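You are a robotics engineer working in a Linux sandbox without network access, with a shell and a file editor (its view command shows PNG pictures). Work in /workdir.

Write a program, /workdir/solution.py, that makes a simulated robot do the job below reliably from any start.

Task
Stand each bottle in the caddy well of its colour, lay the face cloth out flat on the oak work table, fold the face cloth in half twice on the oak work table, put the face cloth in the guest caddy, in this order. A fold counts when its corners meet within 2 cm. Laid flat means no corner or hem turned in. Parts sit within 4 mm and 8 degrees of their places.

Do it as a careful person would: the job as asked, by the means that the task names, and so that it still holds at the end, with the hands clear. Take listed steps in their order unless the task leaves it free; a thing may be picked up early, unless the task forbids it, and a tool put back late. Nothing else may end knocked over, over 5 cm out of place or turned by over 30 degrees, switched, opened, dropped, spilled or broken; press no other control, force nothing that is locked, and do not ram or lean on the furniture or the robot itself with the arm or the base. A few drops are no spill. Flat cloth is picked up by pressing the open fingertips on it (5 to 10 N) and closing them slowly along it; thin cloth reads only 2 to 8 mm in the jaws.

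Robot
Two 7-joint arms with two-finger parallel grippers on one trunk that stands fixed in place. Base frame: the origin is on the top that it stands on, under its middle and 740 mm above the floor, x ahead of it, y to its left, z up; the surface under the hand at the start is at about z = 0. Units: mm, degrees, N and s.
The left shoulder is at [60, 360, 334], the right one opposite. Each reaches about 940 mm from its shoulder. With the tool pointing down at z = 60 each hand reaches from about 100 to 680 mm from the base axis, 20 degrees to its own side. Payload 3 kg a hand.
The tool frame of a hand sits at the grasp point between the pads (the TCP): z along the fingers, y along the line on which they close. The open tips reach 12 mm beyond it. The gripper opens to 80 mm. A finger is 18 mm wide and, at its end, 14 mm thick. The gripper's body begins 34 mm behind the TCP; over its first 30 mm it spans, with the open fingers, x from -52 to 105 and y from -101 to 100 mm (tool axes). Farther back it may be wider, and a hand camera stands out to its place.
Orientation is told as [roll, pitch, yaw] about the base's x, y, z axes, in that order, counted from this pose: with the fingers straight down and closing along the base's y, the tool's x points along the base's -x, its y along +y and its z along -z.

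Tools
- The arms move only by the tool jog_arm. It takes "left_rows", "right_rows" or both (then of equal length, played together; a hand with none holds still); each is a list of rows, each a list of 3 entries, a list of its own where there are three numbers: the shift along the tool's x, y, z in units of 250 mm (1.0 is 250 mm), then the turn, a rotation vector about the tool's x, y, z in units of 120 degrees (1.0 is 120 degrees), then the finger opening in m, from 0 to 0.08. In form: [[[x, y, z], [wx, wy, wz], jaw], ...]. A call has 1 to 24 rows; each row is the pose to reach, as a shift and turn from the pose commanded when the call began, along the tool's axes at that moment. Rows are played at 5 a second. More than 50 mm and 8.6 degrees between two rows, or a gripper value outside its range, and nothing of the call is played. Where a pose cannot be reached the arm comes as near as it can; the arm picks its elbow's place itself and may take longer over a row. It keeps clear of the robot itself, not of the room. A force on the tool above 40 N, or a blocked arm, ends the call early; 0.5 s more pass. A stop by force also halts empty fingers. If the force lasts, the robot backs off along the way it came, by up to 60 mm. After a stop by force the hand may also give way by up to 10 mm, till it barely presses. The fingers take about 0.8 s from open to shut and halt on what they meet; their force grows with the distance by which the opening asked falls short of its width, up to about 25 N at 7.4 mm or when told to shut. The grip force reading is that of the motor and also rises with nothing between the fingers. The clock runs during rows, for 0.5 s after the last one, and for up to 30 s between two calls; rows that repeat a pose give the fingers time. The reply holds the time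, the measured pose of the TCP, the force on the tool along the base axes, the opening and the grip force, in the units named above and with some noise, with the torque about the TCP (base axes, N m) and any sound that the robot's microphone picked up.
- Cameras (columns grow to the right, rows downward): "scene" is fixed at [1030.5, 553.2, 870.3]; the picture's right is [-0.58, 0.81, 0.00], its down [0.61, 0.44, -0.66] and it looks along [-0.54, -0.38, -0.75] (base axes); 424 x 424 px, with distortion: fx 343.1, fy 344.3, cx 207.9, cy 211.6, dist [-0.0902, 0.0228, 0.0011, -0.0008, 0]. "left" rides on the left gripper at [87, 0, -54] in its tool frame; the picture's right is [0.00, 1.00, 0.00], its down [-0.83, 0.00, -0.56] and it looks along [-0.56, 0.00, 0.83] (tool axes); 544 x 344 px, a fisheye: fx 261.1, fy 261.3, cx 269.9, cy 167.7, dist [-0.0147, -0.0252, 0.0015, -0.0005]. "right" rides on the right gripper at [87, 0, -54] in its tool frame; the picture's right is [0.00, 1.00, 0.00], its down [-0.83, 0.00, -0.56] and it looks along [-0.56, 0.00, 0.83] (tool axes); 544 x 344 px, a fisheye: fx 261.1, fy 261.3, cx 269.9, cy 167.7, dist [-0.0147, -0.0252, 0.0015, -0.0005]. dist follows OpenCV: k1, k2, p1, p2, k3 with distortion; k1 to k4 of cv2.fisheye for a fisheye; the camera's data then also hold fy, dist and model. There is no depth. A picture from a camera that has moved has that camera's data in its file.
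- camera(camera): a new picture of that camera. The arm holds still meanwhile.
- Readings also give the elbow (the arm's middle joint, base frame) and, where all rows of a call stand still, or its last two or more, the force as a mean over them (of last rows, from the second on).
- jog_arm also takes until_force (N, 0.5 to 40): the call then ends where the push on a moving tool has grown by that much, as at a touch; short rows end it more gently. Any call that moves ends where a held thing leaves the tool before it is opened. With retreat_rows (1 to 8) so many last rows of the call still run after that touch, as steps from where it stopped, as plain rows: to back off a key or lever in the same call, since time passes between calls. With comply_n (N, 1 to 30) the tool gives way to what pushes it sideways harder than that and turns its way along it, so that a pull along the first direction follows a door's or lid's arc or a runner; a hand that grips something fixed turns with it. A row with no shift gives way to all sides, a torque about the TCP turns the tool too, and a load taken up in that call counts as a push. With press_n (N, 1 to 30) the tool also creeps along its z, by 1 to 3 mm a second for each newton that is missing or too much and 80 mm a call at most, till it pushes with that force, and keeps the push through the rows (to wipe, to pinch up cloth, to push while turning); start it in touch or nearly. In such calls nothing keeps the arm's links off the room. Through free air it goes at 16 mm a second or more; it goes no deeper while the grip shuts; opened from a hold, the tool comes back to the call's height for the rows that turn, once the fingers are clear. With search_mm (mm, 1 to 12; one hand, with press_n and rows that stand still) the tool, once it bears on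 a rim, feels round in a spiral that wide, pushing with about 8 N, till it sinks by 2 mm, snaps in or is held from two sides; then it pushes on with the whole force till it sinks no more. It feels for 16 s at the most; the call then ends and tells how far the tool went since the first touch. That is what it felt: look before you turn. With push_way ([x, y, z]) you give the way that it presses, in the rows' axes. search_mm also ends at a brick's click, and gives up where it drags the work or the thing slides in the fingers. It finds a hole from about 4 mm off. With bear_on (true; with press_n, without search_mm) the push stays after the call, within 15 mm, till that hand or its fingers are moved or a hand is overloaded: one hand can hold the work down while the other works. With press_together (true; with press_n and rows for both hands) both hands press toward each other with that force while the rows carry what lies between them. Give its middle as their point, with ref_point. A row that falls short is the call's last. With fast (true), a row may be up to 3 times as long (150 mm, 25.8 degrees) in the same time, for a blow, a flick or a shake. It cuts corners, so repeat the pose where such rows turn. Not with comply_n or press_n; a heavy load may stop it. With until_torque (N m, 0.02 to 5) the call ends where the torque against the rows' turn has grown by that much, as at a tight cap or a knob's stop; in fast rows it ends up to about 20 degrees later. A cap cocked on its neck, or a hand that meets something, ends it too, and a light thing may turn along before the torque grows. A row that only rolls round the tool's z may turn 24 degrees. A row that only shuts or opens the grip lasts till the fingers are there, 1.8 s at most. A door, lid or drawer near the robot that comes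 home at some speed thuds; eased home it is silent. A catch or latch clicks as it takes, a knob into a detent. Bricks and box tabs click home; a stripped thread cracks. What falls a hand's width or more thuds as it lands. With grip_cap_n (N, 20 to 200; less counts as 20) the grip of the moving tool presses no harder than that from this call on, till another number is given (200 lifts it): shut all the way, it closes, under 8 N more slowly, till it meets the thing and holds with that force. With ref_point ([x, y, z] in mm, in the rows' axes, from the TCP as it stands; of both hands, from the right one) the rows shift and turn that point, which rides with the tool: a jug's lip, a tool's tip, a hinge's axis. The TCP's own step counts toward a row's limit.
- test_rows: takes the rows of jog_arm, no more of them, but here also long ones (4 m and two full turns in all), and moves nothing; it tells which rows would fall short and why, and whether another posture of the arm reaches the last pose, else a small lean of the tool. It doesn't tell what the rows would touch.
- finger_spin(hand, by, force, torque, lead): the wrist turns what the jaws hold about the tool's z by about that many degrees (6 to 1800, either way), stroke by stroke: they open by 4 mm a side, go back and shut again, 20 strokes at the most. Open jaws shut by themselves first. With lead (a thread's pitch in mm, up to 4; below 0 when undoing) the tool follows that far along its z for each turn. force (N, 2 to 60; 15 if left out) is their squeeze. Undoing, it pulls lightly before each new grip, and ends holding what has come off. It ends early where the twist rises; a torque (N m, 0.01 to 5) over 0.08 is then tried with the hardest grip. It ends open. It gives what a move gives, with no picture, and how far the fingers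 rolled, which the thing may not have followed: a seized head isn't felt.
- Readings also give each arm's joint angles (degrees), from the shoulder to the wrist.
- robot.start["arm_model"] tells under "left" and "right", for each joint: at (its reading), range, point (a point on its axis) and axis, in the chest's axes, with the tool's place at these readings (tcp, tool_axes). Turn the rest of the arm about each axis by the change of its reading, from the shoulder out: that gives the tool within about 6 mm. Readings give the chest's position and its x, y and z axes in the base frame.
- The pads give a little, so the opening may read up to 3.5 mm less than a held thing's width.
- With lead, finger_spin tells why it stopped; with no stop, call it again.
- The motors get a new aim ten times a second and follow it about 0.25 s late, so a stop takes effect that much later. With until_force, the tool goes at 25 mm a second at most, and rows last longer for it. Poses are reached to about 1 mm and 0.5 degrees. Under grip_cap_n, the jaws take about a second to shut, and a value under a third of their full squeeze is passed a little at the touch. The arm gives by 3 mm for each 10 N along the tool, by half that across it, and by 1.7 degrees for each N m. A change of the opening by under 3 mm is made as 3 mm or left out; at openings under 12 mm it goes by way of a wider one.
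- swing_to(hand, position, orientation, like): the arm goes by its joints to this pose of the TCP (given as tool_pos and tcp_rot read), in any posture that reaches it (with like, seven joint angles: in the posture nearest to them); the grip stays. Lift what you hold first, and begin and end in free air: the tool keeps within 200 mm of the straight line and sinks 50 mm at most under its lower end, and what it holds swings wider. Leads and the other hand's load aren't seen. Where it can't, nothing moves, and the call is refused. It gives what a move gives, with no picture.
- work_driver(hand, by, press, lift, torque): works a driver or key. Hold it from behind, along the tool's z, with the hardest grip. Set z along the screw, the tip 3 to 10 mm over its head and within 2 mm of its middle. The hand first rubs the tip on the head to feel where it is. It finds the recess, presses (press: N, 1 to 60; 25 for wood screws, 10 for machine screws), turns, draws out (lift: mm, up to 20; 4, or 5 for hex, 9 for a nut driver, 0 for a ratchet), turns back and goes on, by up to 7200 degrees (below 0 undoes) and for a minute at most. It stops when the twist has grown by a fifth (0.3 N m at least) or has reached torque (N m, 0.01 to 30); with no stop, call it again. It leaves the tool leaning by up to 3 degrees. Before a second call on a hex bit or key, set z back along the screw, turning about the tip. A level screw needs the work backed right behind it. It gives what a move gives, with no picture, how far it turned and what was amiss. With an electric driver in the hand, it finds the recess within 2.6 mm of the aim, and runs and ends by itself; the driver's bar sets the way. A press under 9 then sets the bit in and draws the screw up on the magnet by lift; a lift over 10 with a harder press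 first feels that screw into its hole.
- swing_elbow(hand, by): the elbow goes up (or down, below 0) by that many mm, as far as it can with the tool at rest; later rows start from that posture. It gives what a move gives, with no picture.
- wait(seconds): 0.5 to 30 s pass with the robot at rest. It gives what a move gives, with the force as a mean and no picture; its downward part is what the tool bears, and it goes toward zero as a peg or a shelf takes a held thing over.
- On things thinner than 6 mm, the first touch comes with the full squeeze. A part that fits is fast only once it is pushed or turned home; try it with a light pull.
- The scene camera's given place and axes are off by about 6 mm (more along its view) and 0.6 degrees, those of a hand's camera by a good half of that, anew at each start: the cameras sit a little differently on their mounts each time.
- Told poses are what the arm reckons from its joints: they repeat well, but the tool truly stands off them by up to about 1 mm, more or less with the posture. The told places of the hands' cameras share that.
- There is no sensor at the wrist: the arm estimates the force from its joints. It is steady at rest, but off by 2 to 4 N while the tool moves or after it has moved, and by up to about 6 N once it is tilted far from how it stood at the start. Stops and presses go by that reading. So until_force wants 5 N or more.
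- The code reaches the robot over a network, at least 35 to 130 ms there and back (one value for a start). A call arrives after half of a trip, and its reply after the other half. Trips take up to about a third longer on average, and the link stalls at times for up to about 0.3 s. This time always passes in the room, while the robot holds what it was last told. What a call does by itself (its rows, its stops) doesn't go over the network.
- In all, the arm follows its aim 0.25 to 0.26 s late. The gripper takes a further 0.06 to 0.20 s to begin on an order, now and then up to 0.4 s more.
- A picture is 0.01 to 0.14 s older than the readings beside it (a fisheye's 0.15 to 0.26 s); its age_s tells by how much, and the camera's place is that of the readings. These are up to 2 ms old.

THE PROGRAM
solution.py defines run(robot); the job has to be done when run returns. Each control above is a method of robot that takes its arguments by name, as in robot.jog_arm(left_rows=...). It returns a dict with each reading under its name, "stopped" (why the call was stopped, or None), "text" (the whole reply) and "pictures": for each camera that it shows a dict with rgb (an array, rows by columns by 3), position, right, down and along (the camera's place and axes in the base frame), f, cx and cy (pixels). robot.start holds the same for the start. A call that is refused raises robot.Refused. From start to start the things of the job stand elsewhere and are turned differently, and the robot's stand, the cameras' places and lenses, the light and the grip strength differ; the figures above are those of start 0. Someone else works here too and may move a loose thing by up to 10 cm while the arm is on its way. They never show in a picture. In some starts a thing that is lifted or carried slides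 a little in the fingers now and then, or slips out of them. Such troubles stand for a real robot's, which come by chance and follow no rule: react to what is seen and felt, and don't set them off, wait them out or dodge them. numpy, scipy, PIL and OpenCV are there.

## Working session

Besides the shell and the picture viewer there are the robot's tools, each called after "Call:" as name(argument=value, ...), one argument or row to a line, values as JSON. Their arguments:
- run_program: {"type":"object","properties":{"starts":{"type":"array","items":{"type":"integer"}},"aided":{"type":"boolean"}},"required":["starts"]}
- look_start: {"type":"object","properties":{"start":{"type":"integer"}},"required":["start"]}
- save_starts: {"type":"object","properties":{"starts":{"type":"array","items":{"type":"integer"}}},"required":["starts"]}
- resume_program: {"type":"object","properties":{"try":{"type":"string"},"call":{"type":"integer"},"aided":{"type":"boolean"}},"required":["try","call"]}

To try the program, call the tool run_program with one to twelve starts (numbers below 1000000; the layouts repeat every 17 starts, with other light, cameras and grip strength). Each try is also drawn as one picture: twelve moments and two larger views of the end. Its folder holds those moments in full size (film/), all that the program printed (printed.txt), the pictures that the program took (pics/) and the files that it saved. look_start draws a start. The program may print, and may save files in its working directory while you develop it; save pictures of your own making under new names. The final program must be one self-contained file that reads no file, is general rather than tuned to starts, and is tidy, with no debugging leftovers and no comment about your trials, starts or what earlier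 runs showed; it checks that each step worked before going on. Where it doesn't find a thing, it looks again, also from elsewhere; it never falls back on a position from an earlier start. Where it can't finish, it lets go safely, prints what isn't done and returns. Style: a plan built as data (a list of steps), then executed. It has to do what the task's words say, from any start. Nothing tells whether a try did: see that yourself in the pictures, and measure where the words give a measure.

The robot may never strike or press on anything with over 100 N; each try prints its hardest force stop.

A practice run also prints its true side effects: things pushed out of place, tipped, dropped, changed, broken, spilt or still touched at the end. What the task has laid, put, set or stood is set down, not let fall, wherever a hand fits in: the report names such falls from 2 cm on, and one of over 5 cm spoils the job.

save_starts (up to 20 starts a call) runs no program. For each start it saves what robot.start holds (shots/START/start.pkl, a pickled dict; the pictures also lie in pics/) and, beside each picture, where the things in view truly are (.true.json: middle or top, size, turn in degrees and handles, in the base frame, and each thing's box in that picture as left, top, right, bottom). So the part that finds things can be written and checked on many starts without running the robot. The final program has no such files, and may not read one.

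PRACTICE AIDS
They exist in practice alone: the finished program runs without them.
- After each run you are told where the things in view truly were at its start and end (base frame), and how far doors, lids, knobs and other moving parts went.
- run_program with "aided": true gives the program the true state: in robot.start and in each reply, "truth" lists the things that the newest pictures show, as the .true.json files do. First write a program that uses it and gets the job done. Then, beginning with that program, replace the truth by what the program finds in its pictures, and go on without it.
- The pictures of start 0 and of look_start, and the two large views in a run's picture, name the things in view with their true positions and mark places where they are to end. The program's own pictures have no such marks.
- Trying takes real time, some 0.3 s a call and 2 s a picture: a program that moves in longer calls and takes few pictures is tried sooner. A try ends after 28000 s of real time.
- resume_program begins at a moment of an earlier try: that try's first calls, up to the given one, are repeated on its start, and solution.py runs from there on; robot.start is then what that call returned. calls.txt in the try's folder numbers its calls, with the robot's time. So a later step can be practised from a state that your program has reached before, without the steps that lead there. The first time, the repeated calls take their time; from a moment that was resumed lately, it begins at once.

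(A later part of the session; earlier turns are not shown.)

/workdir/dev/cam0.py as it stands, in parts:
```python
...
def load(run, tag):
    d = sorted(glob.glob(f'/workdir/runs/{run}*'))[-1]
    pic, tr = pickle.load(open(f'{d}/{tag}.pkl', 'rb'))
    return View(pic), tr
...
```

```bash
cd /workdir; cat src/30_caddy.py src/40_bottle.py
```

```text
# ---------------------------------------------------------------- the caddy

@dataclass
class Caddy:
    middle: np.ndarray      # the middle well
    yaw: float              # from the cloth bay toward the wells
    colours: list           # of the wells, from right to left

    def point(self, out, left):
        return self.middle + np.multiply.outer(out, heading(self.yaw)) + np.multiply.outer(left, heading(self.yaw + 90))

    def well(self, colour):
        return self.point(0.0, (self.colours.index(colour) - 2) * WELL_PITCH)


def find_caddy(view, near=None):
    """The row of five coloured labels with the wells beside it, or None. `near` is where it last stood."""
    grid = Grid(TABLE_AREA, 2.0)
    top = at_height(grid.xy, WELL_TOP)
    shares = [cv2.blur(view.at(view.evidence(colour), top), (7, 7)) for colour in HUES]
    light = view.at(view.log.mean(2), top)
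    hollow = np.clip(cv2.blur(light, (21, 21)) - cv2.blur(light, (9, 9)), 0, 0.3)
    hollow *= cv2.erode(view.at(view.clear, top), np.ones((21, 21)))
    places = grid.xy[cv2.dilate(np.max(shares, axis=0), np.ones((5, 5))) > 0.3]
    yaws = np.arange(-180.0, 180.0, 3.0)
    if near:
        places = places[np.linalg.norm(places - near.middle, axis=1) < 170]
        yaws = near.yaw + np.arange(-45.0, 46.0, 3.0)
    if not len(places):
        return None
    lefts, best = np.arange(-2, 3) * WELL_PITCH, (0.0, None, None)
    for yaw in yaws:
        row = places[:, None] + np.multiply.outer(lefts, heading(yaw + 90))
        labels = np.minimum(np.dstack([grid.at(share, row) for share in shares]), 0.6)
        score = np.minimum(labels.max(2).sum(1), labels.max(1).sum(1))
        score += 2 * grid.at(hollow, row + LABEL_BEHIND * heading(yaw)).sum(1)
        if score.max() > best[0]:
            best = (score.max(), places[score.argmax()], yaw)
    if best[0] < (1.7 if near else 3.4):
        return None
    caddy = Caddy(best[1] + LABEL_BEHIND * heading(best[2]), best[2], [])
    caddy = centre_on_labels(view, caddy)
    out, left = np.meshgrid(np.linspace(-9, 9, 5) - LABEL_BEHIND, np.linspace(-15, 15, 7))
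    misfit = []
    for centre in lefts:
        hues = view.at(view.hue, at_height(caddy.point(out, left + centre), WELL_TOP))
        misfit.append([np.median(np.abs(wrap(hues - hue))) for hue in HUES.values()])
    caddy.colours = [list(HUES)[k] for k in linear_sum_assignment(np.array(misfit))[1]]
    return caddy


def centre_on_labels(view, caddy):
    """Shift and turn a rough estimate until the labels' borders fit."""
    border = [(s * 12.3, a, s, 0) for s in (-1, 1) for a in np.linspace(-16, 16, 5)]
    border += [(a, s * 20.3, 0, s) for s in (-1, 1) for a in np.linspace(-8, 8, 3)]
    border = np.array([(o - LABEL_BEHIND, l + k * WELL_PITCH, no, nl) for k in range(-2, 3) for o, l, no, nl in border])
    for span, turn in ((14.0, 5.0), (2.0, 1.0)):
        steps = np.linspace(-span, span, 15)
        shifts = np.stack(np.meshgrid(steps, steps), -1).reshape(-1, 1, 2)
        best = (-1.0, caddy)
        for yaw in caddy.yaw + np.linspace(-turn, turn, 9):
            trial = Caddy(caddy.middle, yaw, caddy.colours)
            inner, outer = (view.at(view.log, at_height(trial.point(*(border[:, :2] + d * border[:, 2:]).T) + shifts, WELL_TOP))
                            for d in (-2.0, 1.5))
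            score = np.minimum(np.linalg.norm(inner - outer, axis=2), 0.9).mean(1)
            if score.max() > best[0]:
                best = (score.max(), Caddy(caddy.middle + shifts[score.argmax(), 0], yaw, caddy.colours))
        caddy = best[1]
    return caddy


def trace_well(view, guess, slack=5.0):
    """The centre of an empty well near `guess` and the pixels of its rim, or None."""
    angles = np.linspace(0, 2 * np.pi, 48, endpoint=False)
    ring = np.stack([np.cos(angles), np.sin(angles)], -1)
    light = view.log.mean(2)
    steps = np.arange(-slack, slack + 0.1, 1.0)
    centres = guess + np.stack(np.meshgrid(steps, steps), -1).reshape(-1, 1, 2)
    inner, outer = (view.at(light, at_height(centres + (WELL_RADIUS + d) * ring, WELL_TOP)) for d in (-1.5, 1.5))
    centre = centres[np.minimum(outer - inner, 0.6).mean(1).argmax(), 0]
    radii = WELL_RADIUS + np.arange(-3, 3.01, 0.25)
    spokes = at_height(centre + ring[:, None] * radii[:, None], WELL_TOP)
    index, rise = steepest(np.gradient(cv2.blur(view.at(view.rgb.mean(2), spokes), (3, 1)), axis=1))
    contrast = view.at(light, spokes[:, -3]) - view.at(light, spokes[:, 2])
    good = (contrast > 0.15) & (view.at(view.clear, spokes[:, -1]) > 0.9)
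    if good.sum() < 30:
        return None
    rim = (centre + ring * (radii[0] + 0.25 * index)[:, None])[good]
    fit = least_squares(lambda c: np.linalg.norm(rim - c[:2], axis=1) - c[2], [*centre, WELL_RADIUS], loss="cauchy", f_scale=0.3)
    near = np.abs(fit.fun) < 0.8
    if near.sum() < 28 or abs(fit.x[2] - WELL_RADIUS) > 1.5:
        return None
    return fit.x[:2], view.project(at_height(rim[near], WELL_TOP))


def calibrate(views, caddy):
    """The camera's mount error and the caddy's place, from the wells seen in several views."""
    rims = []
    for view in views:
        for left in np.arange(-2, 3) * WELL_PITCH:
            found = trace_well(view, caddy.point(0.0, left), slack=10.0)
            if found:
                rims.append((view, left, found[1]))
    if len(rims) < 3 * len(views):
        return None

    def misfit(p):
        for view in views:
            view.remount(p[:6])
        trial = Caddy(p[6:8], p[8], caddy.colours)
        off = [np.linalg.norm(view.on_level(rim, WELL_TOP) - trial.point(0.0, left), axis=1) - p[9] for view, left, rim in rims]
        return np.concatenate(off + [p[:3] / 4.0, p[3:6] / 0.5])

    fit = least_squares(misfit, [0] * 6 + [*caddy.middle, caddy.yaw, WELL_RADIUS], loss="soft_l1", f_scale=0.5)
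    return fit.x[:6], Caddy(fit.x[6:8], fit.x[8], caddy.colours)


# ---------------------------------------------------------------- the bottles

@dataclass
class Bottle:
    colour: str
    foot: np.ndarray        # the middle of its bottom
    axis: np.ndarray        # from the bottom toward the cap

    @property
    def shape(self):
        """Height of the body, whole height and the cap's radius."""
        return BOTTLE_SHAPES.get(self.colour, TALL_BOTTLE)

    @property
    def upright(self):
        return self.axis[2] > 0.9


def bottle_likeness(view, evidence, shape, feet, axis):
    """For each foot position: how well the colour fills a bottle's outline and stops at it."""
    body, height, _ = shape
    sight = feet + axis * height / 2 - view.origin
    side = np.cross(sight, axis)
    side /= np.linalg.norm(side, axis=-1, keepdims=True) + 1e-9
    away = np.cross(axis, side)

    def mean(spots):
        spots = np.array(spots, float)
        points = feet[:, None] + spots[:, :1] * axis + spots[:, 1:2] * side[:, None] + spots[:, 2:] * away[:, None]
        return view.at(evidence, points).mean(1)

    low = mean([(h, s, -9) for h in (3, 9) for s in (-8, 0, 8)])
    waist = mean([(body * h, s, 0) for h in (0.3, 0.55, 0.8) for s in (-10, 0, 10)])
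    high = mean([(h, s, a) for h, a in ((body - 3, -9), (body + 5, -8), (height, 0), (height, 6)) for s in (-6, 6)])
    beside = mean([(h, s, 0) for h in (5, body / 2, body) for s in (-20, 20)])
    beyond = mean([(h, s, a) for h, a in ((-3, -20), (height + 3, 17)) for s in (-6, 6)])
    return 0.35 * low + 0.2 * waist + 0.45 * high - 0.5 * beside - 0.4 * beyond


def rim_points(bottle, eye):
    """Points on the edges of a bottle that show from `eye`: height on the axis, radius, outward way, is a rim."""
    body, height, cap = bottle.shape
    to_eye = eye - bottle.foot
    eye_height = to_eye @ bottle.axis
    flat = to_eye - eye_height * bottle.axis
    toward = unit(flat)
    side = np.cross(bottle.axis, toward)
    limb = math.acos(min(BOTTLE_RADIUS / max(length(flat), 1e-6), 1.0))
    full = np.linspace(0, 2 * np.pi, 28, endpoint=False)
    marks = [(0.0, BOTTLE_RADIUS, a, 1) for a in (full if eye_height < 0 else np.linspace(-0.85, 0.85, 16) * limb)]
    marks += [(h, BOTTLE_RADIUS, a, 0) for h in np.linspace(4, body - 4, 12) for a in (-limb, limb)]
    marks += [(height, cap, a, 1) for a in (full if eye_height > height else np.linspace(-1.2, 1.2, 12))]
    heights, radii, angles, rims = np.array(marks).T
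    return heights, radii, np.outer(np.cos(angles), toward) + np.outer(np.sin(angles), side), rims > 0


def find_standing(view, colour, area=TABLE_AREA, cell=4.0, skip=None):
    """The likeliest upright bottle of a colour within an area, and how likely it is."""
    places = Grid(area, cell).xy.reshape(-1, 2)
    evidence = view.evidence(colour)
    if skip:
        places = places[~skip(places)]
    places = places[view.at(cv2.dilate(evidence, np.ones((31, 31))), at_height(places, 40.0)) > 0.3]
    if not len(places):
        return None, 0.0
    bottle = Bottle(colour, np.zeros(3), UP)
    feet = at_height(places, 3.0)
    score = bottle_likeness(view, evidence, bottle.shape, feet, UP)
    bottle.foot = feet[score.argmax()]
    return bottle, float(score.max())


def fit_bottle(view, bottle, moves, spans=(7, 4, 2.5)):
    """Fit a bottle's outline to the edges in a picture.

    `moves` lists the ways in which it may differ from the guess, each as a shift of the foot, a change of the
    axis and the usual size of that move. Returns the bottle and the share of its outline that was found.
    """
    shifts, leans, sizes = (np.array(column, float) for column in zip(*moves))

    def moved(p):
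        return Bottle(bottle.colour, bottle.foot + p @ shifts, unit(bottle.axis + p @ leans))

    p, found = np.zeros(len(moves)), 0.0
    for span in spans:
        guess = moved(p)
        heights, radii, outward, rims = rim_points(guess, view.origin)
        around = outward * radii[:, None]
        points = guess.foot + np.outer(heights, guess.axis) + around
        pixels = view.project(points)
        tangent = view.project(points + np.where(rims[:, None], np.cross(guess.axis, outward), guess.axis)) - pixels
        normal = tangent[:, ::-1] * [1, -1] / np.linalg.norm(tangent, axis=1, keepdims=True)
        steps = np.arange(-span, span + 0.01, 0.5)
        profiles = sample(np.sqrt(view.rgb), pixels[:, None] + normal[:, None] * steps[:, None])
        slope = np.gradient(profiles, axis=1)
        change = np.linalg.norm(slope - 0.6 * slope.mean(2, keepdims=True), axis=2)
        index, strength = steepest(change * np.exp(-0.5 * (steps / span) ** 2))
        visible = sample(view.clear, pixels) > 0.9
        used = visible & (strength > 0.06)
        if used.sum() < 12:
            return guess, 0.0
        edges = pixels + normal * (steps[0] + 0.5 * index)[:, None]

        def misfit(q):
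            trial = moved(q)
            off = ((view.project(trial.foot + np.outer(heights, trial.axis) + around) - edges) * normal).sum(1)
            return np.concatenate([off[used], q / sizes])

        fit = least_squares(misfit, p, loss="cauchy", f_scale=span / 4)
        p, found = fit.x, (np.abs(fit.fun[:used.sum()]) < 1.2).sum() / visible.sum()
    return moved(p), found
```

```bash
cd /workdir; cat src/60_rig.py src/70_job.py; cat dev/hook.py dev/m1.py dev/off.py dev/sheet.py
```

```text
# ---------------------------------------------------------------- the robot

class Rig:
    """The robot, driven by poses in the base frame."""

    def __init__(self, robot):
        self.robot = robot
        self.state = dict(robot.start)
        self.jaw = {hand: 80.0 for hand in HANDS}
        self.mount = {hand: np.zeros(6) for hand in HANDS}
        self.gains = {hand: oak_gains(robot.start["pictures"][hand]["rgb"]) for hand in HANDS}

    def call(self, control, **arguments):
        reply = getattr(self.robot, control)(**arguments)
        self.state.update(reply)
        return reply

    def pose(self, hand):
        return np.array([*self.state[hand + "_tool_pos"], *self.state[hand + "_tcp_rot"]], float)

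    def width(self, hand):
        return self.state[hand + "_width"]

    def look(self, hand):
        picture = self.call("camera", camera=hand)["pictures"][hand]
        return View(picture, self.mount[hand], self.gains[hand], self.width(hand))

    def play(self, tracks, **options):
        """Play lists of (pose, opening), one per hand. False if the robot stopped or fell short."""
        for first in range(0, len(next(iter(tracks.values()))), 24):
            rows = {}
            for hand, track in tracks.items():
                here = self.pose(hand)
                back = axes(here).T
                rows[hand + "_rows"] = [
                    [(back @ (p[:3] - here[:3]) / 250).tolist(),
                     (Rotation.from_matrix(back @ axes(p)).as_rotvec(degrees=True) / 120).tolist(),
                     min(max(float(jaw), 0.0), 80.0) / 1000] for p, jaw in track[first:first + 24]]
                self.jaw[hand] = track[first:first + 24][-1][1]
            reply = self.call("jog_arm", **rows, **options)
            if reply["stopped"] or "out of reach" in reply["text"]:
                return False
        return True

    def move(self, goals, jaw=None, step=42.0, rest=0, **options):
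        """Move each named hand along straight lines through a pose or a list of poses."""
        legs = {hand: [self.pose(hand), *np.atleast_2d(goal)] for hand, goal in goals.items()}
        tracks = {hand: [] for hand in goals}
        for k in range(1, len(next(iter(legs.values())))):
            changes = [way[k] - way[k - 1] for way in legs.values()]
            count = max(1, *(math.ceil(max(length(c[:3]) / step, length(c[3:]) / 7.6)) for c in changes))
            for hand, way in legs.items():
                opening = self.jaw[hand] if jaw is None else jaw
                tracks[hand] += [(self._skirt(hand, p), opening) for p in np.linspace(way[k - 1], way[k], count + 1)[1:]]
        return self.play({hand: track + track[-1:] * rest for hand, track in tracks.items()}, **options)

    @staticmethod
    def _skirt(hand, p):
        """Bend a path outward where it would pass too near the arm's own base."""
        p = p.copy()
        outward = unit(p[:2] - SHOULDER[hand][:2])
        while stretch(hand, p) < STRETCH[0] - 8:
            p[:2] += outward
        return p

    def travel(self, goals, clearance=0.0, jaw=None, rest=2):
        """Go to poses over whatever stands lower than the TCP height `clearance`."""
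        for _ in range(2):
            ways = {}
            for hand, goal in goals.items():
                here = self.pose(hand)
                if length(goal[:2] - here[:2]) < 25:
                    ways[hand] = np.linspace(here, goal, 4)[1:] if len(goals) > 1 else [goal]
                else:
                    ways[hand] = [raised(here, max(clearance - here[2], 0)), raised(goal, max(clearance - goal[2], 0)), goal]
            if self.move(ways, jaw=jaw, rest=rest):
                return
        raise Failure("an arm could not get to its place")

    def settle(self, hand, goal, within=0.3):
        """Take out what is left of a small position error."""
        for _ in range(3):
            if length(self.pose(hand)[:3] - goal[:3]) <= within:
                return
            self.move({hand: goal}, rest=2)

    def grip(self, hands, opening):
        self.play({hand: [(self.pose(hand), opening)] * 3 for hand in hands})

    def touch(self, hand, goal, force=6.0, step=5.0):
        """Move gently toward a pose; True if something stopped the hand."""
        return not self.move({hand: goal}, step=step, until_force=force)


# ---------------------------------------------------------------- the job: caddy and bottles

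PARK = {"left": pose((330, 600), 330), "right": pose((430, -470), 300, 60)}
CADDY_LOOKOUTS = [pose((420, -350), 300, 0, 20), pose((470, -200), 340, 0, 25), pose((470, -480), 340, 0, 25)]
BOTTLE_LOOKOUTS = [("right", pose((400, 190), 270, 90, 0)), ("left", pose((420, 420), 260, 0, 5)),
                   ("right", pose((430, -60), 300, 90, 0)), ("left", pose((560, 330), 300, 0, 10)),
                   ("right", pose((450, -330), 300, 0, 15))]
GRIP_HEIGHT, HOVER, CARRY = 56.0, 112.0, 150.0
STANDING_MOVES = [((1, 0, 0), (0, 0, 0), 8.0), ((0, 1, 0), (0, 0, 0), 8.0), ((0, 0, 1), (0, 0, 0), 3.0)]


class Job:
    def __init__(self, robot):
        self.rig = Rig(robot)
        self.caddy = None
        self.bottles = {}       # the loose bottles, as last seen
        self.stood = []

    def find_the_caddy(self):
        rig = self.rig
        for lookout in CADDY_LOOKOUTS:
            rig.travel({"right": lookout, "left": PARK["left"]}, 200, jaw=80)
            first = rig.look("right")
            caddy = find_caddy(first)
            if not caddy:
                continue
            views = [first]
            for out, left, z, yaw, pitch in ((0, 0, 150, -60, 20), (15, 0, 135, 0, 0), (0, -10, 150, 90, 20), (0, 60, 125, 90, 0)):
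                rig.travel({"right": pose(caddy.point(out, left), z, caddy.yaw + yaw, pitch)})
                views.append(rig.look("right"))
            result = calibrate(views, caddy)
            if result:
                rig.mount["right"], self.caddy = result
                note("calib", *result)
                return
        raise Failure("the caddy was not found")

    def on_well_block(self, places):
        offset = places - self.caddy.middle
        return (np.abs(offset @ heading(self.caddy.yaw) + 20) < 65) & (np.abs(offset @ heading(self.caddy.yaw + 90)) < 150)

    def look_for_bottles(self, wanted):
        rig, missing = self.rig, set(wanted)
        for hand, lookout in BOTTLE_LOOKOUTS:
            self.clear_way(hand)
            rig.travel({hand: lookout}, 200, jaw=80)
            view = rig.look(hand)
            for colour in set(HUES) - set(self.stood):
                bottle, score = find_standing(view, colour, skip=self.on_well_block)
                note("survey", colour, score, bottle and bottle.foot)
                if score > 0.4:
                    self.bottles[colour] = bottle
                    missing.discard(colour)
            if not missing:
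                return
        raise Failure("not found: " + ", ".join(sorted(missing)) + " bottle")

    def clear_way(self, hand):
        """Take the other arm out of the way."""
        other = "left" if hand == "right" else "right"
        if length(self.rig.pose(other)[:3] - PARK[other][:3]) > 20:
            self.rig.travel({other: PARK[other]}, 180, rest=0)

    def bottle_grip(self, hand, bottle):
        """A pose that grips an upright bottle, within reach and clear of its neighbours, or None."""
        others = np.array([b.foot[:2] - bottle.foot[:2] for c, b in self.bottles.items() if c != bottle.colour] + [[999, 999]])
        best = (-99.0, None)
        for pitch in (0,) if hand == "right" else (0, 10, 20):
            for turn in (0, -20, 20, -40, 40, -65, -90):
                yaw = self.caddy.yaw + 90 + turn if hand == "right" else turn
                grip = pose(bottle.foot, GRIP_HEIGHT, yaw, pitch)
                across, along = np.abs(others @ heading(yaw)), np.abs(others @ heading(yaw + 90))
                room = np.hypot(np.maximum(across - 11, 0), np.maximum(along - 48, 0)).min() - BOTTLE_RADIUS
                merit = min(room, 12) - abs(turn) / 30 - pitch / 5
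                if merit > best[0] and reaches(hand, grip, raised(grip, HOVER - GRIP_HEIGHT), raised(grip, CARRY - GRIP_HEIGHT)):
                    best = (merit, grip)
        return best[1]

    def pick_bottle(self, hand, colour):
        """Grip a bottle. Returns it as it sits in the tool's frame, or None if it was not where it was last seen."""
        rig = self.rig
        self.clear_way(hand)
        for _ in range(4):
            bottle = self.bottles[colour]
            grip = self.bottle_grip(hand, bottle)
            if grip is None:
                return None
            rig.travel({hand: raised(grip, HOVER - GRIP_HEIGHT)}, CARRY - 20, jaw=52)
            view = rig.look(hand)
            x, y = bottle.foot[:2]
            seen, score = find_standing(view, colour, (x - 130, x + 130, y - 130, y + 130), 2.0, self.on_well_block)
            if score < 0.35:
                del self.bottles[colour]
                return None
            self.bottles[colour], found = fit_bottle(view, seen, STANDING_MOVES)
            note("hover", colour, score, found, self.bottles[colour].foot)
            if length(self.bottles[colour].foot[:2] - grip[:2]) < 15:
                break
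        else:
            return None
        bottle = self.bottles[colour]
        grip[:2] = bottle.foot[:2]
        rig.move({hand: raised(grip, 42)})
        if rig.touch(hand, grip, force=9):
            rig.move({hand: raised(grip, HOVER - GRIP_HEIGHT)})
            return None
        rig.settle(hand, grip, 0.5)
        rig.grip([hand], 0)
        if not 22 < rig.width(hand) < 31:
            rig.grip([hand], 52)
            rig.move({hand: raised(grip, HOVER - GRIP_HEIGHT)})
            return None
        del self.bottles[colour]
        here = rig.pose(hand)
        frame = axes(here)
        return Bottle(colour, frame.T @ (np.array([*here[:2], bottle.foot[2]]) - here[:3]), frame.T @ UP)

    def held_bottle(self, hand, held, view):
        """Where a gripped bottle is now, by the picture."""
        here = self.rig.pose(hand)
        frame = axes(here)
        guess = Bottle(held.colour, here[:3] + frame @ held.foot, frame @ held.axis)
        swing = length(held.foot) * frame[:, 0]
        moves = [(frame[:, 0], (0, 0, 0), 2.0), (frame[:, 1], (0, 0, 0), 1.0), (UP, (0, 0, 0), 1.0), (-swing, frame[:, 0], 0.03)]
        return fit_bottle(view, guess, moves, (10, 5, 2.5))

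    def seat_bottle(self, held):
        rig, colour = self.rig, held.colour
        drop = held.foot[2]
        over = pose(self.caddy.well(colour), WELL_TOP + drop + 12, self.caddy.yaw + 90)
        note("inhand0", held.foot, self.held_bottle("right", held, rig.look("right")))
        rig.travel({"right": over}, 92 + drop)
        view = rig.look("right")
        bottle, found = self.held_bottle("right", held, view)
        well = trace_well(view, self.caddy.well(colour))
        note("over", colour, bottle.foot - rig.pose("right")[:3], bottle.axis, found, well and well[0] - self.caddy.well(colour))
        over[:2] = self.caddy.well(colour) - (bottle.foot[:2] - rig.pose("right")[:2])
        over[2] -= 8
        rig.settle("right", over, 0.25)
        bottom = pose(over, CADDY_FLOOR + drop - 4, over[5])
        rig.touch("right", bottom, 7, step=3)
        note("down", rig.pose("right")[2] - drop, rig.state["right_force"])
        if rig.pose("right")[2] - drop > CADDY_FLOOR + 5:
            rig.play({"right": [(rig.pose("right"), 0)] * 24}, press_n=8, search_mm=4)
            note("search", rig.pose("right")[:2] - over[:2], rig.pose("right")[2] - drop, rig.state["text"].split("\n")[-1], rig.state["stopped"])
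        rig.grip(["right"], 42)
        rig.move({"right": raised(rig.pose("right"), 70)}, rest=2)
        rig.look("right")
        note("end", colour)
        self.stood.append(colour)

    def relay_bottle(self, held):
        rig = self.rig
        spot = np.array([560.0, 90.0])
        here = rig.pose("left")
        goal = pose(spot, here[2] + 12, -20, here[4])
        rig.travel({"left": goal}, CARRY, rest=0)
        rig.touch("left", raised(goal, -24), 6, step=3)
        rig.grip(["left"], 52)
        rig.move({"left": raised(rig.pose("left"), 80)})
        self.bottles[held.colour] = Bottle(held.colour, np.array([*spot, 0.0]), UP)

    def stand_bottle(self, colour):
        for _ in range(6):
            if colour not in self.bottles:
                self.look_for_bottles([colour])
            hand = "left" if self.bottle_grip("right", self.bottles[colour]) is None else "right"
            held = self.pick_bottle(hand, colour)
            if held and hand == "left":
                self.relay_bottle(held)
            elif held:
                self.seat_bottle(held)
                return
        raise Failure(f"the {colour} bottle could not be stood in its well")


import pickle as _pk, time as _tm
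np.set_printoptions(precision=2, suppress=True, linewidth=200)
_T0 = _tm.time()
_NAMES = dict(orange='after sun', blue='bath foam', green='hand wash', pink='bath salts', purple='shampoo')
_RIG = [None]; _N = [0]; _C = [0]
def truth(name):
    out = {}
    for t in _RIG[0].state.get('truth') or []:
        if t['name'] == name: out.update(t)
    return out
def note(*a):
    r = _RIG[0]
    extra = ''
    for x in a:
        if isinstance(x, str) and x in _NAMES:
            t = truth(_NAMES[x] + ' bottle')
            if t: extra = f"TRUE {t['centre'][:2]} {t['foot_top_z'][0]} tilt {t['tilt']}"
        if isinstance(x, str) and x == 'cloth':
            t = truth('face cloth')
            if t: extra = f"TRUE {[[int(v) for v in c] for c in t['own_corners']]} top {t['top_z']} open {t['lies_open']}"
    print(f"[{r.state['t']:.0f}s w{_tm.time() - _T0:.0f} c{_C[0]} p{_N[0]}]", *[round(float(x), 2) if isinstance(x, (float, np.floating)) else x for x in a], extra, flush=True)
_init, _call = Rig.__init__, Rig.call
def _init2(self, robot):
    _RIG[0] = self; _init(self, robot)
def _call2(self, control, **k):
    rep = _call(self, control, **k); _C[0] += 1
    if control == 'camera':
        _N[0] += 1
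        cam = k['camera']; pic = dict(rep['pictures'][cam])
        if cam != 'scene': pic.update(opening=self.width(cam), mount=self.mount[cam], gains=self.gains[cam], pose=self.pose(cam), hand=cam)
        _pk.dump((pic, rep.get('truth')), open(f'p{_N[0]:03d}.pkl', 'wb'))
        cv2.imwrite(f'my_p{_N[0]:03d}.png', pic['rgb'][:, :, ::-1])
    odd = [l for l in rep['text'].split('\n') if not l.startswith(('left_', 'right_', 't:', 'chest', 'left j', 'right j')) and 'changed by as much as was asked' not in l and l.strip()]
    if odd and control != 'camera': note('!', control, [o[:230] for o in odd])
    return rep
Rig.__init__, Rig.call = _init2, _call2
def run(robot):
    job = Job(robot)
    job.find_the_caddy()
    job.look_for_bottles(HUES)
    for c in sorted(HUES, key=lambda c: length(job.bottles[c].foot[:2] - SHOULDER['right'][:2])):
        job.stand_bottle(c)
    job.rig.travel(PARK, 200)
    print('STATE', repr((job.rig.mount['right'].tolist(), job.caddy.middle.tolist(), job.caddy.yaw, job.caddy.colours)))
    print('.' * 1500)
import glob, os, pickle, time
for f in sorted(glob.glob('/workdir/src/*.py')): exec(compile(open(f).read(), f, 'exec'))
np.set_printoptions(precision=2, suppress=True, linewidth=200)
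def ld(d, t, mount=np.zeros(6), gains=None):
    pic, tr = pickle.load(open(f'{d}/{t}.pkl', 'rb'))
    T = {}
    for x in tr or []: T.setdefault(x['name'], {}).update(x)
    return View(pic, mount, oak_gains(pic['rgb']) if gains is None else gains, pic.get('opening', 80.)), T
def save(im, name='/tmp/a.png'): cv2.imwrite(name, np.ascontiguousarray(np.clip(im, 0, 255).astype(np.uint8)[:, :, ::-1]))
RUNS = [d for d in sorted(glob.glob('/workdir/runs/00[67]*')) if os.path.exists(d + '/sr.pkl')]
import sys, glob, os
from PIL import Image, ImageDraw
run = sys.argv[1]
d = sorted(glob.glob(f'/workdir/runs/{run}*'))[-1]
tags = sys.argv[2].split(',') if len(sys.argv) > 2 and sys.argv[2] else [os.path.basename(f)[3:-4] for f in sorted(glob.glob(d + '/my_*.png'))]
cols = int(sys.argv[3]) if len(sys.argv) > 3 else 3
ims = [Image.open(f'{d}/my_{t}.png') for t in tags]
w = max(i.width for i in ims); h = min(max(i.height for i in ims), 344 if w == 544 else 9999)
W = Image.new('RGB', (w * cols, h * ((len(ims) + cols - 1) // cols)))
for k, (t, im) in enumerate(zip(tags, ims)):
    if im.height > h: im = im.resize((im.width * h // im.height, h))
    ImageDraw.Draw(im).text((3, 3), t, fill=(255, 255, 0))
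    W.paste(im, ((k % cols) * w, (k // cols) * h))
W.save('/tmp/a.png')
```

```bash
cd /workdir; cut -c1-330 runs/009_start23/printed.txt | grep -v '^\.\.\.' ; ls runs/009_start23 | head -80; tail -5 runs/009_start0/calls.txt
```

```text
[16s w26 c10 p5] calib [ 0.53 -1.39 -7.96 -0.27 -0.15  0.21] Caddy(middle=array([ 496.16, -375.9 ]), yaw=np.float64(0.1757635473691034), colours=['purple', 'pink', 'green', 'blue', 'orange']) 
[21s w32 c12 p6] survey purple 0.79 [402. 268.   3.] TRUE [403.0, 265.0] 5.0 tilt 0
[21s w32 c12 p6] survey blue 0.77 [446. 204.   3.] TRUE [443.0, 205.0] 5.0 tilt 0
[21s w32 c12 p6] survey pink 0.81 [366. 204.   3.] TRUE [363.0, 205.0] 5.0 tilt 0
[21s w32 c12 p6] survey green 0.72 [490. 420.   3.] TRUE [492.0, 422.0] 0.0 tilt 0
[21s w32 c12 p6] survey orange 0.69 [362. 328.   3.] TRUE [363.0, 325.0] 5.0 tilt 0
[24s w35 c14 p7] hover pink 0.93 0.91 [362.94 205.01   4.39] TRUE [363.0, 205.0] 5.0 tilt 0
[31s w44 c20 p8] inhand0 [ 0.18  0.18 51.51] (Bottle(colour='pink', foot=array([362.82, 205.22,   5.39]), axis=array([ 0.  , -0.02,  1.  ])), np.float64(0.9736842105263158)) 
[37s w53 c22 p9] over pink [ -0.96  -0.36 -50.8 ] [ 0.   -0.01  1.  ] 0.97 [-0.45 -0.17] TRUE [495.0, -419.0] 41.0 tilt 0
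[44s w64 c26 p9] down 5.09 [0.7, -1.6, -2.1] 
[47s w71 c29 p10] end pink TRUE [497.0, -418.0] 5.0 tilt 0
[51s w77 c31 p11] hover blue 0.91 0.91 [443.29 205.9    3.53] TRUE [443.0, 205.0] 5.0 tilt 0
[60s w90 c38 p12] inhand0 [-0.28 -0.18 52.87] (Bottle(colour='blue', foot=array([442.19, 206.35,   3.5 ]), axis=array([ 0., -0.,  1.])), np.float64(1.0)) 
[63s w96 c39 p12] ! jog_arm ['stopped in row 11 (right hand): the held thing left the tool; the commanded pose is now the measured one'] 
[66s w101 c41 p13] over blue [ -1.17  -2.57 -53.01] [-0.    0.04  1.  ] 0.5 [0.15 0.3 ] TRUE [516.0, -77.0] -1.0 tilt 90
[73s w110 c45 p13] down 0.83 [0.7, -0.7, -2.4] 
[76s w117 c48 p14] end blue TRUE [516.0, -77.0] -1.0 tilt 90
[81s w124 c50 p15] hover purple 0.87 0.88 [402.71 265.67   3.61] TRUE [403.0, 265.0] 5.0 tilt 0
[86s w132 c54 p16] inhand0 [-0.28 -0.09 52.68] (Bottle(colour='purple', foot=array([402.22, 266.57,   3.69]), axis=array([ 0.  , -0.01,  1.  ])), np.float64(1.0)) 
[92s w149 c57 p17] over purple [ -0.21  -0.14 -52.64] [ 0. -0.  1.] 1.0 [-0.05 -0.17] TRUE [496.0, -464.0] 42.0 tilt 1
[99s w163 c61 p17] down 3.92 [0.3, -1.1, -2.3] 
[102s w169 c64 p18] end purple TRUE [497.0, -463.0] 5.0 tilt 0
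[108s w177 c66 p19] hover orange 0.83 0.88 [362.82 325.44   3.87] TRUE [363.0, 325.0] 5.0 tilt 0
[115s w190 c72 p20] inhand0 [-0.18  0.18 51.83] (Bottle(colour='orange', foot=array([362.34, 325.85,   4.44]), axis=array([ 0., -0.,  1.])), np.float64(1.0)) 
[120s w200 c74 p21] over orange [ -0.55   0.1  -51.81] [ 0. -0.  1.] 0.96 None TRUE [496.0, -289.0] 38.0 tilt 1
[126s w210 c78 p21] down 26.07 [0.3, -0.3, 0.9] 
[144s w272 c79 p21] ! jog_arm ['the right tool went since the first touch: [-0.1, 0.2, 0.0]'] 
[144s w272 c79 p21] search [0.06 0.5 ] 4.37 chest axes: [[1.0, 0.0, 0.0002], [0.0, 1.0, -0.0001], [-0.0002, 0.0001, 1.0]] None 
[148s w280 c82 p22] end orange TRUE [496.0, -288.0] 5.0 tilt 0
[154s w290 c85 p23] hover green 0.69 0.94 [493.81 419.44  -3.34] TRUE [492.0, 422.0] 0.0 tilt 0
[176s w327 c96 p24] hover green 0.88 0.99 [557.18  92.22  -1.83] TRUE [557.0, 91.0] 0.0 tilt 0
[185s w339 c103 p25] inhand0 [-0.1   0.1  57.73] (Bottle(colour='green', foot=array([556.27,  93.17,  -1.72]), axis=array([-0.  , -0.01,  1.  ])), np.float64(1.0)) 
[190s w350 c105 p26] over green [ -0.36   0.   -57.58] [0. 0. 1.] 1.0 None TRUE [496.0, -376.0] 43.0 tilt 0
[195s w360 c109 p26] down 25.77 [-0.2, -2.6, -0.4] 
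[199s w368 c110 p26] ! jog_arm ['the right tool went since the first touch: [-0.3, -0.4, -21.4]', 'stopped in row 15 (right hand): it sank and bears again, or is held from two sides; the commanded pose is now the measured one'] 
[199s w368 c110 p26] search [-0.83 -0.6 ] 3.37 stopped in row 15 (right hand): it sank and bears again, or is held from two sides; the commanded pose is now the measured one stopped in row 15 (right hand): it sank and bears again, or is held from two sides; the commanded pose is now the measured one 
[201s w375 c113 p27] end green TRUE [495.0, -377.0] 5.0 tilt 0
STATE ([0.5276790598600873, -1.390041036171687, -7.96016126173024, -0.2680448897610239, -0.14886529555852349, 0.2112179170483537], [496.1623678142846, -375.8965686597501], np.float64(0.1757635473691034), ['purple', 'pink', 'green', 'blue', 'orange'])
calls.txt
film
film.png
my_p001.png
my_p002.png
my_p003.png
my_p004.png
my_p005.png
my_p006.png
my_p007.png
my_p008.png
my_p009.png
my_p010.png
my_p011.png
my_p012.png
my_p013.png
my_p014.png
my_p015.png
my_p016.png
my_p017.png
my_p018.png
my_p019.png
my_p020.png
my_p021.png
my_p022.png
my_p023.png
my_p024.png
my_p025.png
my_p026.png
my_p027.png
p001.pkl
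p002.pkl
p003.pkl
p004.pkl
p005.pkl
p006.pkl
p007.pkl
p008.pkl
p009.pkl
p010.pkl
p011.pkl
p012.pkl
p013.pkl
p014.pkl
p015.pkl
p016.pkl
p017.pkl
p018.pkl
p019.pkl
p020.pkl
p021.pkl
p022.pkl
p023.pkl
p024.pkl
p025.pkl
p026.pkl
p027.pkl
pics
printed.txt
solution.py
122 210.6 s jog_arm
123 211.9 s jog_arm
124 213.3 s jog_arm
125 213.3 s camera
126 215.9 s jog_arm
```

```bash
cd /workdir; ls start0/pics; cat start0/pics/000_scene.true.json 2>/dev/null | head -c 3000; ls shots | head -50; cat dev/e4.py
```

```text
000_left.json
000_left.png
000_right.json
000_right.png
000_scene.json
000_scene.png
0
1
10
11
12
13
14
15
16
17
18
19
2
20
21
22
23
24
25
26
27
28
29
3
30
31
32
33
34
35
36
4
5
6
7
8
9
def run(robot):
    r = Rig(robot)
    def mv(g, **k):
        ok = r.move(g, **k); s = r.state
        print(ok, s['right_tool_pos'], s['right_tcp_rot'], [round(q) for q in s['right_joint angles']], [l for l in s['text'].split('\n') if not l.startswith(('left_', 'right_', 't:', 'chest', 'left j', 'right j'))])
    mv({'left': pose((420, 300), 300, 0, 20), 'right': pose((420, -330), 300, 0, 20)})
    w = np.array([445, -425])
    mv({'right': pose(w, 130, 0, 10), 'left': pose((357, 299), 125, 0)})
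    mv({'right': pose(w + [-10, 10], 150, -80, 20), 'left': pose((303, 277), 125, 0)})
    mv({'right': pose(w + [0, -10], 150, 90, 20), 'left': pose((400, 560), 330, 0)})
    mv({'right': pose(w + [0, 44], 105, 90, 0)})
    mv({'right': pose((415, 186), 112, 90, 0)})
    mv({'right': pose((339, 162), 112, 90, 0)})
    print(r.state['left_tool_pos'], r.state['left_joint angles'], r.state['left_elbow'])
    rep = r.call('swing_to', hand='left', position=[400, 560, 330], orientation=[0, 0, 0], like=[-30, -15, 0, 140, 0, 55, -30])
    print(rep['text'])
```

View /workdir/runs/009_start0/film.png

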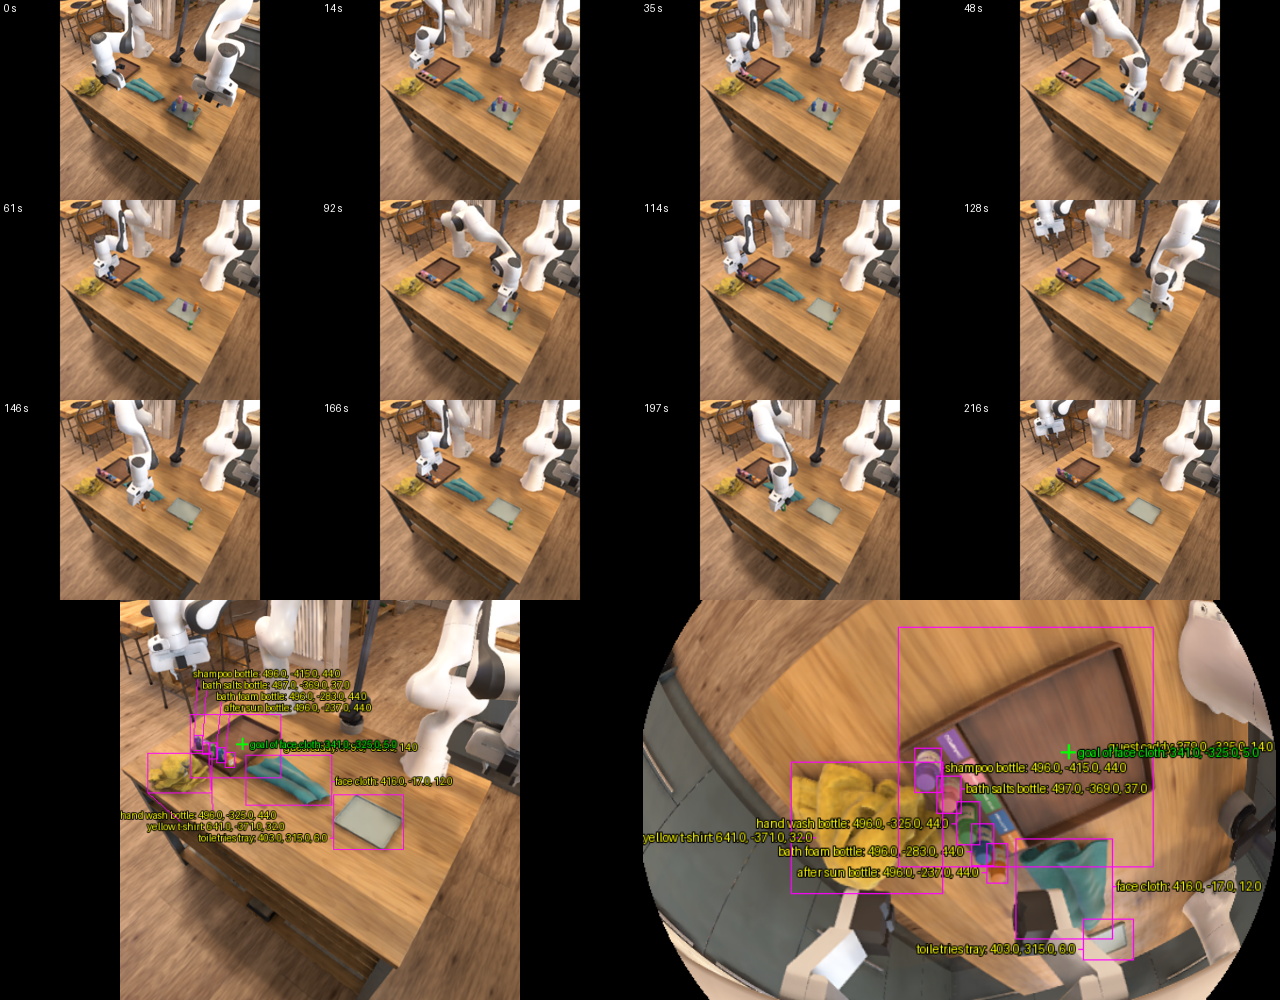

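```bash
cd /workdir; python3 - <<'E'
import json,glob,pickle
for s in range(17):
    T={}
    for f in glob.glob(f'shots/{s}/*.true.json')+glob.glob(f'shots/{s}/pics/*.true.json'):
        d=json.load(open(f))
        L=d if isinstance(d,list) else d.get('things',d)
        for x in L: T.setdefault(x['name'],{}).update(x)
    c=T.get('face cloth')
    if s==0: print(T.keys()); print(c); print({k:v for k,v in T.items() if 'table' in k or 'caddy' in k})
    if c: print(s,[[int(v) for v in p] for p in c['own_corners']], c.get('lies_open'))
E
grep -n "cloth" runs/009_start0/printed.txt | head; tail -n 3 runs/009_start{0,8,13}/calls.txt; grep STATE runs/009_start{0,8,13}/printed.txt
```

```text
dict_keys(['after sun bottle', 'bath foam bottle', 'hand wash bottle', 'bath salts bottle', 'shampoo bottle', 'face cloth', 'oak work table', 'guest caddy', 'toiletries tray', 'yellow t-shirt'])
{'name': 'face cloth', 'centre': [416.0, -17.0, 12.0], 'corners': [[473.0, -179.0, 4.0], [472.0, 111.0, 19.0], [387.0, 151.0, 3.0], [327.0, -131.0, 10.0]], 'top_z': 32.0, 'own_corners': [[471.0, 97.0, 3.0], [387.0, 151.0, 3.0], [327.0, -131.0, 10.0], [445.0, -185.0, 3.0]], 'lies_open': 0.43, 'box': [-6, 7, 83, 119]}
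{'oak work table': {'name': 'oak work table', 'top': [353.0, 0.0, 0.0], 'size': [1210.0, 790.0], 'yaw': -90.0}, 'guest caddy': {'name': 'guest caddy', 'top': [340.0, -325.0, 5.0], 'size': [220.0, 212.0], 'yaw': -90.0}}
0 [[471, 97, 3], [387, 151, 3], [327, -131, 10], [445, -185, 3]] 0.43
1 [[365, -41, 3], [281, 13, 3], [215, -264, 11], [313, -313, 35]] 0.41
2 [[428, 6, 3], [347, 65, 3], [267, -209, 11], [363, -264, 36]] 0.42
3 [[377, 72, 3], [297, 131, 3], [218, -146, 10], [332, -209, 3]] 0.42
4 [[455, 22, 3], [367, 68, 3], [332, -218, 10], [455, -262, 3]] 0.43
5 [[411, 89, 3], [333, 152, 3], [242, -121, 10], [354, -189, 3]] 0.43
6 [[428, 26, 3], [343, 78, 3], [289, -205, 10], [402, -256, 6]] 0.42
7 [[389, -24, 3], [303, 26, 3], [252, -257, 10], [365, -306, 6]] 0.42
8 [[429, 29, 3], [344, 80, 4], [292, -203, 10], [412, -254, 3]] 0.43
9 [[381, -1, 3], [299, 56, 4], [228, -224, 10], [345, -283, 3]] 0.43
10 [[375, 8, 3], [290, 60, 3], [236, -223, 10], [356, -275, 3]] 0.43
11 [[367, 74, 3], [284, 128, 3], [222, -153, 10], [330, -206, 8]] 0.42
12 [[385, -5, 3], [303, 51, 3], [234, -228, 10], [350, -286, 3]] 0.43
13 [[411, -14, 3], [327, 40, 3], [266, -241, 10], [385, -296, 3]] 0.43
14 [[415, 112, 3], [324, 153, 3], [307, -135, 10], [432, -171, 3]] 0.43
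15 [[398, 38, 3], [313, 91, 3], [257, -191, 10], [376, -245, 3]] 0.42
16 [[428, 111, 3], [343, 164, 3], [288, -119, 10], [407, -172, 3]] 0.42
==> runs/009_start0/calls.txt <==
124 213.3 s jog_arm
125 213.3 s camera
126 215.9 s jog_arm

==> runs/009_start8/calls.txt <==
101 160.4 s jog_arm
102 160.5 s camera
103 163.1 s jog_arm

==> runs/009_start13/calls.txt <==
97 155.6 s jog_arm
98 155.8 s camera
99 158.2 s jog_arm
runs/009_start0/printed.txt:STATE ([0.9283205421460612, -2.305988722988948, 5.426205284620534, 0.3989078404643089, -0.43604450087149543, 0.041064997036490275], [495.6521512491814, -324.398600718183], np.float64(-0.0388449516637989), ['purple', 'pink', 'green', 'blue', 'orange'])
runs/009_start8/printed.txt:STATE ([-0.284071144954969, -0.05803585617690647, -6.5642576850204435, 0.5599835351583978, 0.23729462028097315, -0.1146192502319155], [496.61868136854247, -424.6240643922372], np.float64(-0.011172347990869275), ['purple', 'pink', 'green', 'blue', 'orange'])
runs/009_start13/printed.txt:STATE ([-2.620677664220279, 0.36483315299486196, 1.8811028867653592, -0.07865801533831403, -0.38334700390659676, -0.1673759328166824], [446.1025073628554, -425.01510738966135], np.float64(0.08533518432964331), ['purple', 'pink', 'green', 'blue', 'orange'])
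```

```bash
cd /workdir; ls runs; python3 dev/sheet.py 006_start0 c0,c1,c2,c3 2; cat dev/e3.py
```

```text
002_start1
003_start5
004_start7
006_start2
006_start23
006_start30
006_start7
007_start10
007_start22
007_start28
007_start30
007_start34
007_start7
007_start8
007_start9
008_start30
009_start0
009_start13
009_start23
009_start28
009_start7
009_start8
NAMES = dict(orange='after sun', blue='bath foam', green='hand wash', pink='bath salts', purple='shampoo')
def run(robot):
    r = Rig(robot)
    print('wall', _tm.time())
    r.move({'left': pose((420, 300), 300, 0, 20), 'right': pose((420, -330), 300, 0, 20)})
    pass
    snap(r, 'right', 'sr'); cad = np.array(truth(r, 'guest caddy')['top'][:2])
    snap(r, 'left', 'sl')
    B = {c: np.array(truth(r, n + ' bottle')['centre']) for c, n in NAMES.items()}
    w = cad + [155, 0]
    r.move({'right': pose(w, 130, 0, 10), 'left': pose(B['green'], 125, 0)})
    snap(r, 'right', 'c0'); snap(r, 'left', 'lgreen')
    r.move({'right': pose(w + [-10, 10], 150, -80, 20), 'left': pose(B['orange'], 125, 0)})
    snap(r, 'right', 'c1'); snap(r, 'left', 'lorange')
    r.move({'right': pose(w + [0, -10], 150, 90, 20), 'left': pose((400, 560), 330, 0)})
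    snap(r, 'right', 'c2')
    r.move({'right': pose(w + [0, 44], 105, 90, 0)})
    snap(r, 'right', 'c3')
    for c in ('blue', 'pink', 'purple', 'orange'):
        if np.hypot(*(B[c][:2] - [60, -360])) < 780:
            r.move({'right': pose(B[c], 112, 90)}, jaw=56)
            snap(r, 'right', 'r' + c)
    print('wall', _tm.time())Traceback (most recent call last):
  File "/workdir/dev/sheet.py", line 4, in <module>
    d = sorted(glob.glob(f'/workdir/runs/{run}*'))[-1]
        ~~~~~~~~~~~~~~~~~~~~~~~~~~~~~~~~~~~~~~~~~~^^^^
IndexError: list index out of range
```

View /tmp/a.png

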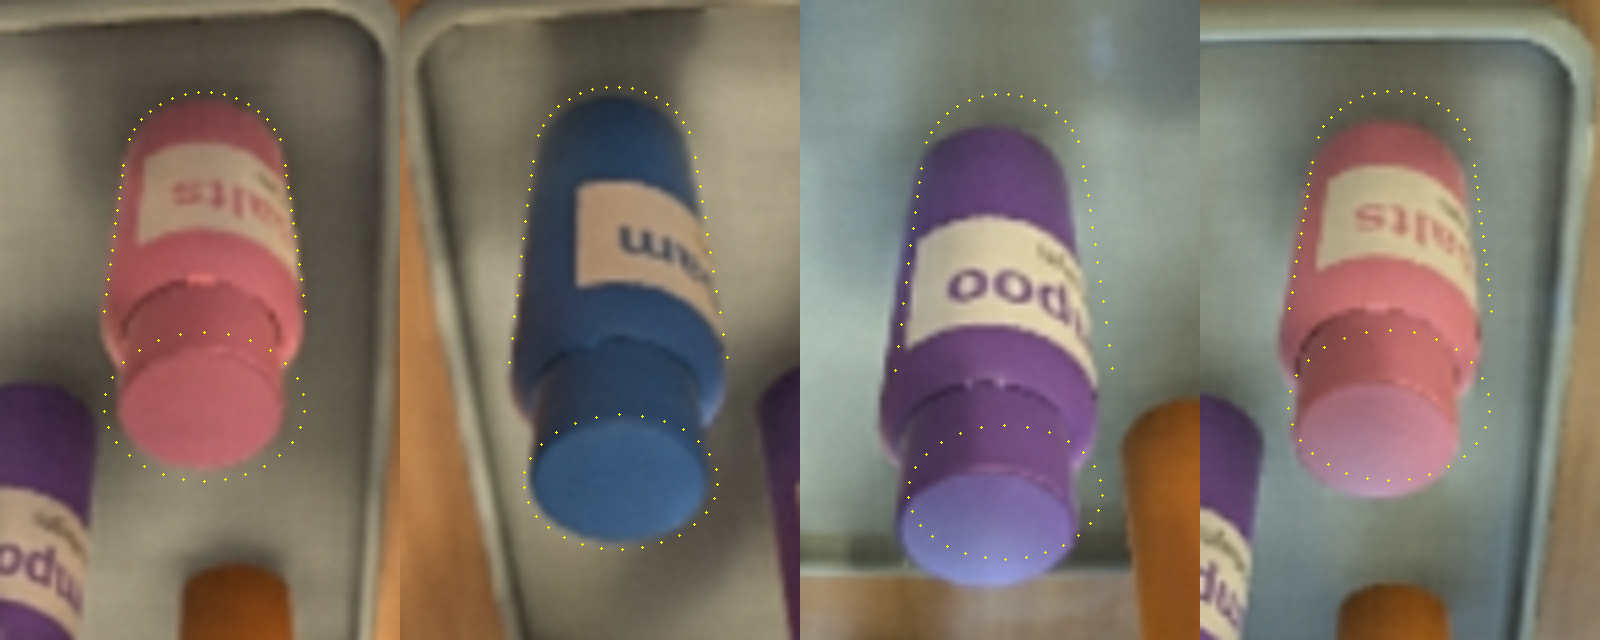

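```bash
cd /workdir; ls runs/004_start7 runs/003_start5; python3 dev/sheet.py 004_start7 "" 3
```

```text
runs/003_start5:
a.pkl
b.pkl
c.pkl
calls.txt
d.pkl
e.pkl
f.pkl
film
film.png
g.pkl
h.pkl
i.pkl
j.pkl
my_a.png
my_b.png
my_c.png
my_d.png
my_e.png
my_f.png
my_g.png
my_h.png
my_i.png
my_j.png
pics
printed.txt
solution.py

runs/004_start7:
a.pkl
b.pkl
calls.txt
cleft.pkl
dleft.pkl
film
film.png
my_a.png
my_b.png
my_cleft.png
my_dleft.png
pics
printed.txt
solution.py
```

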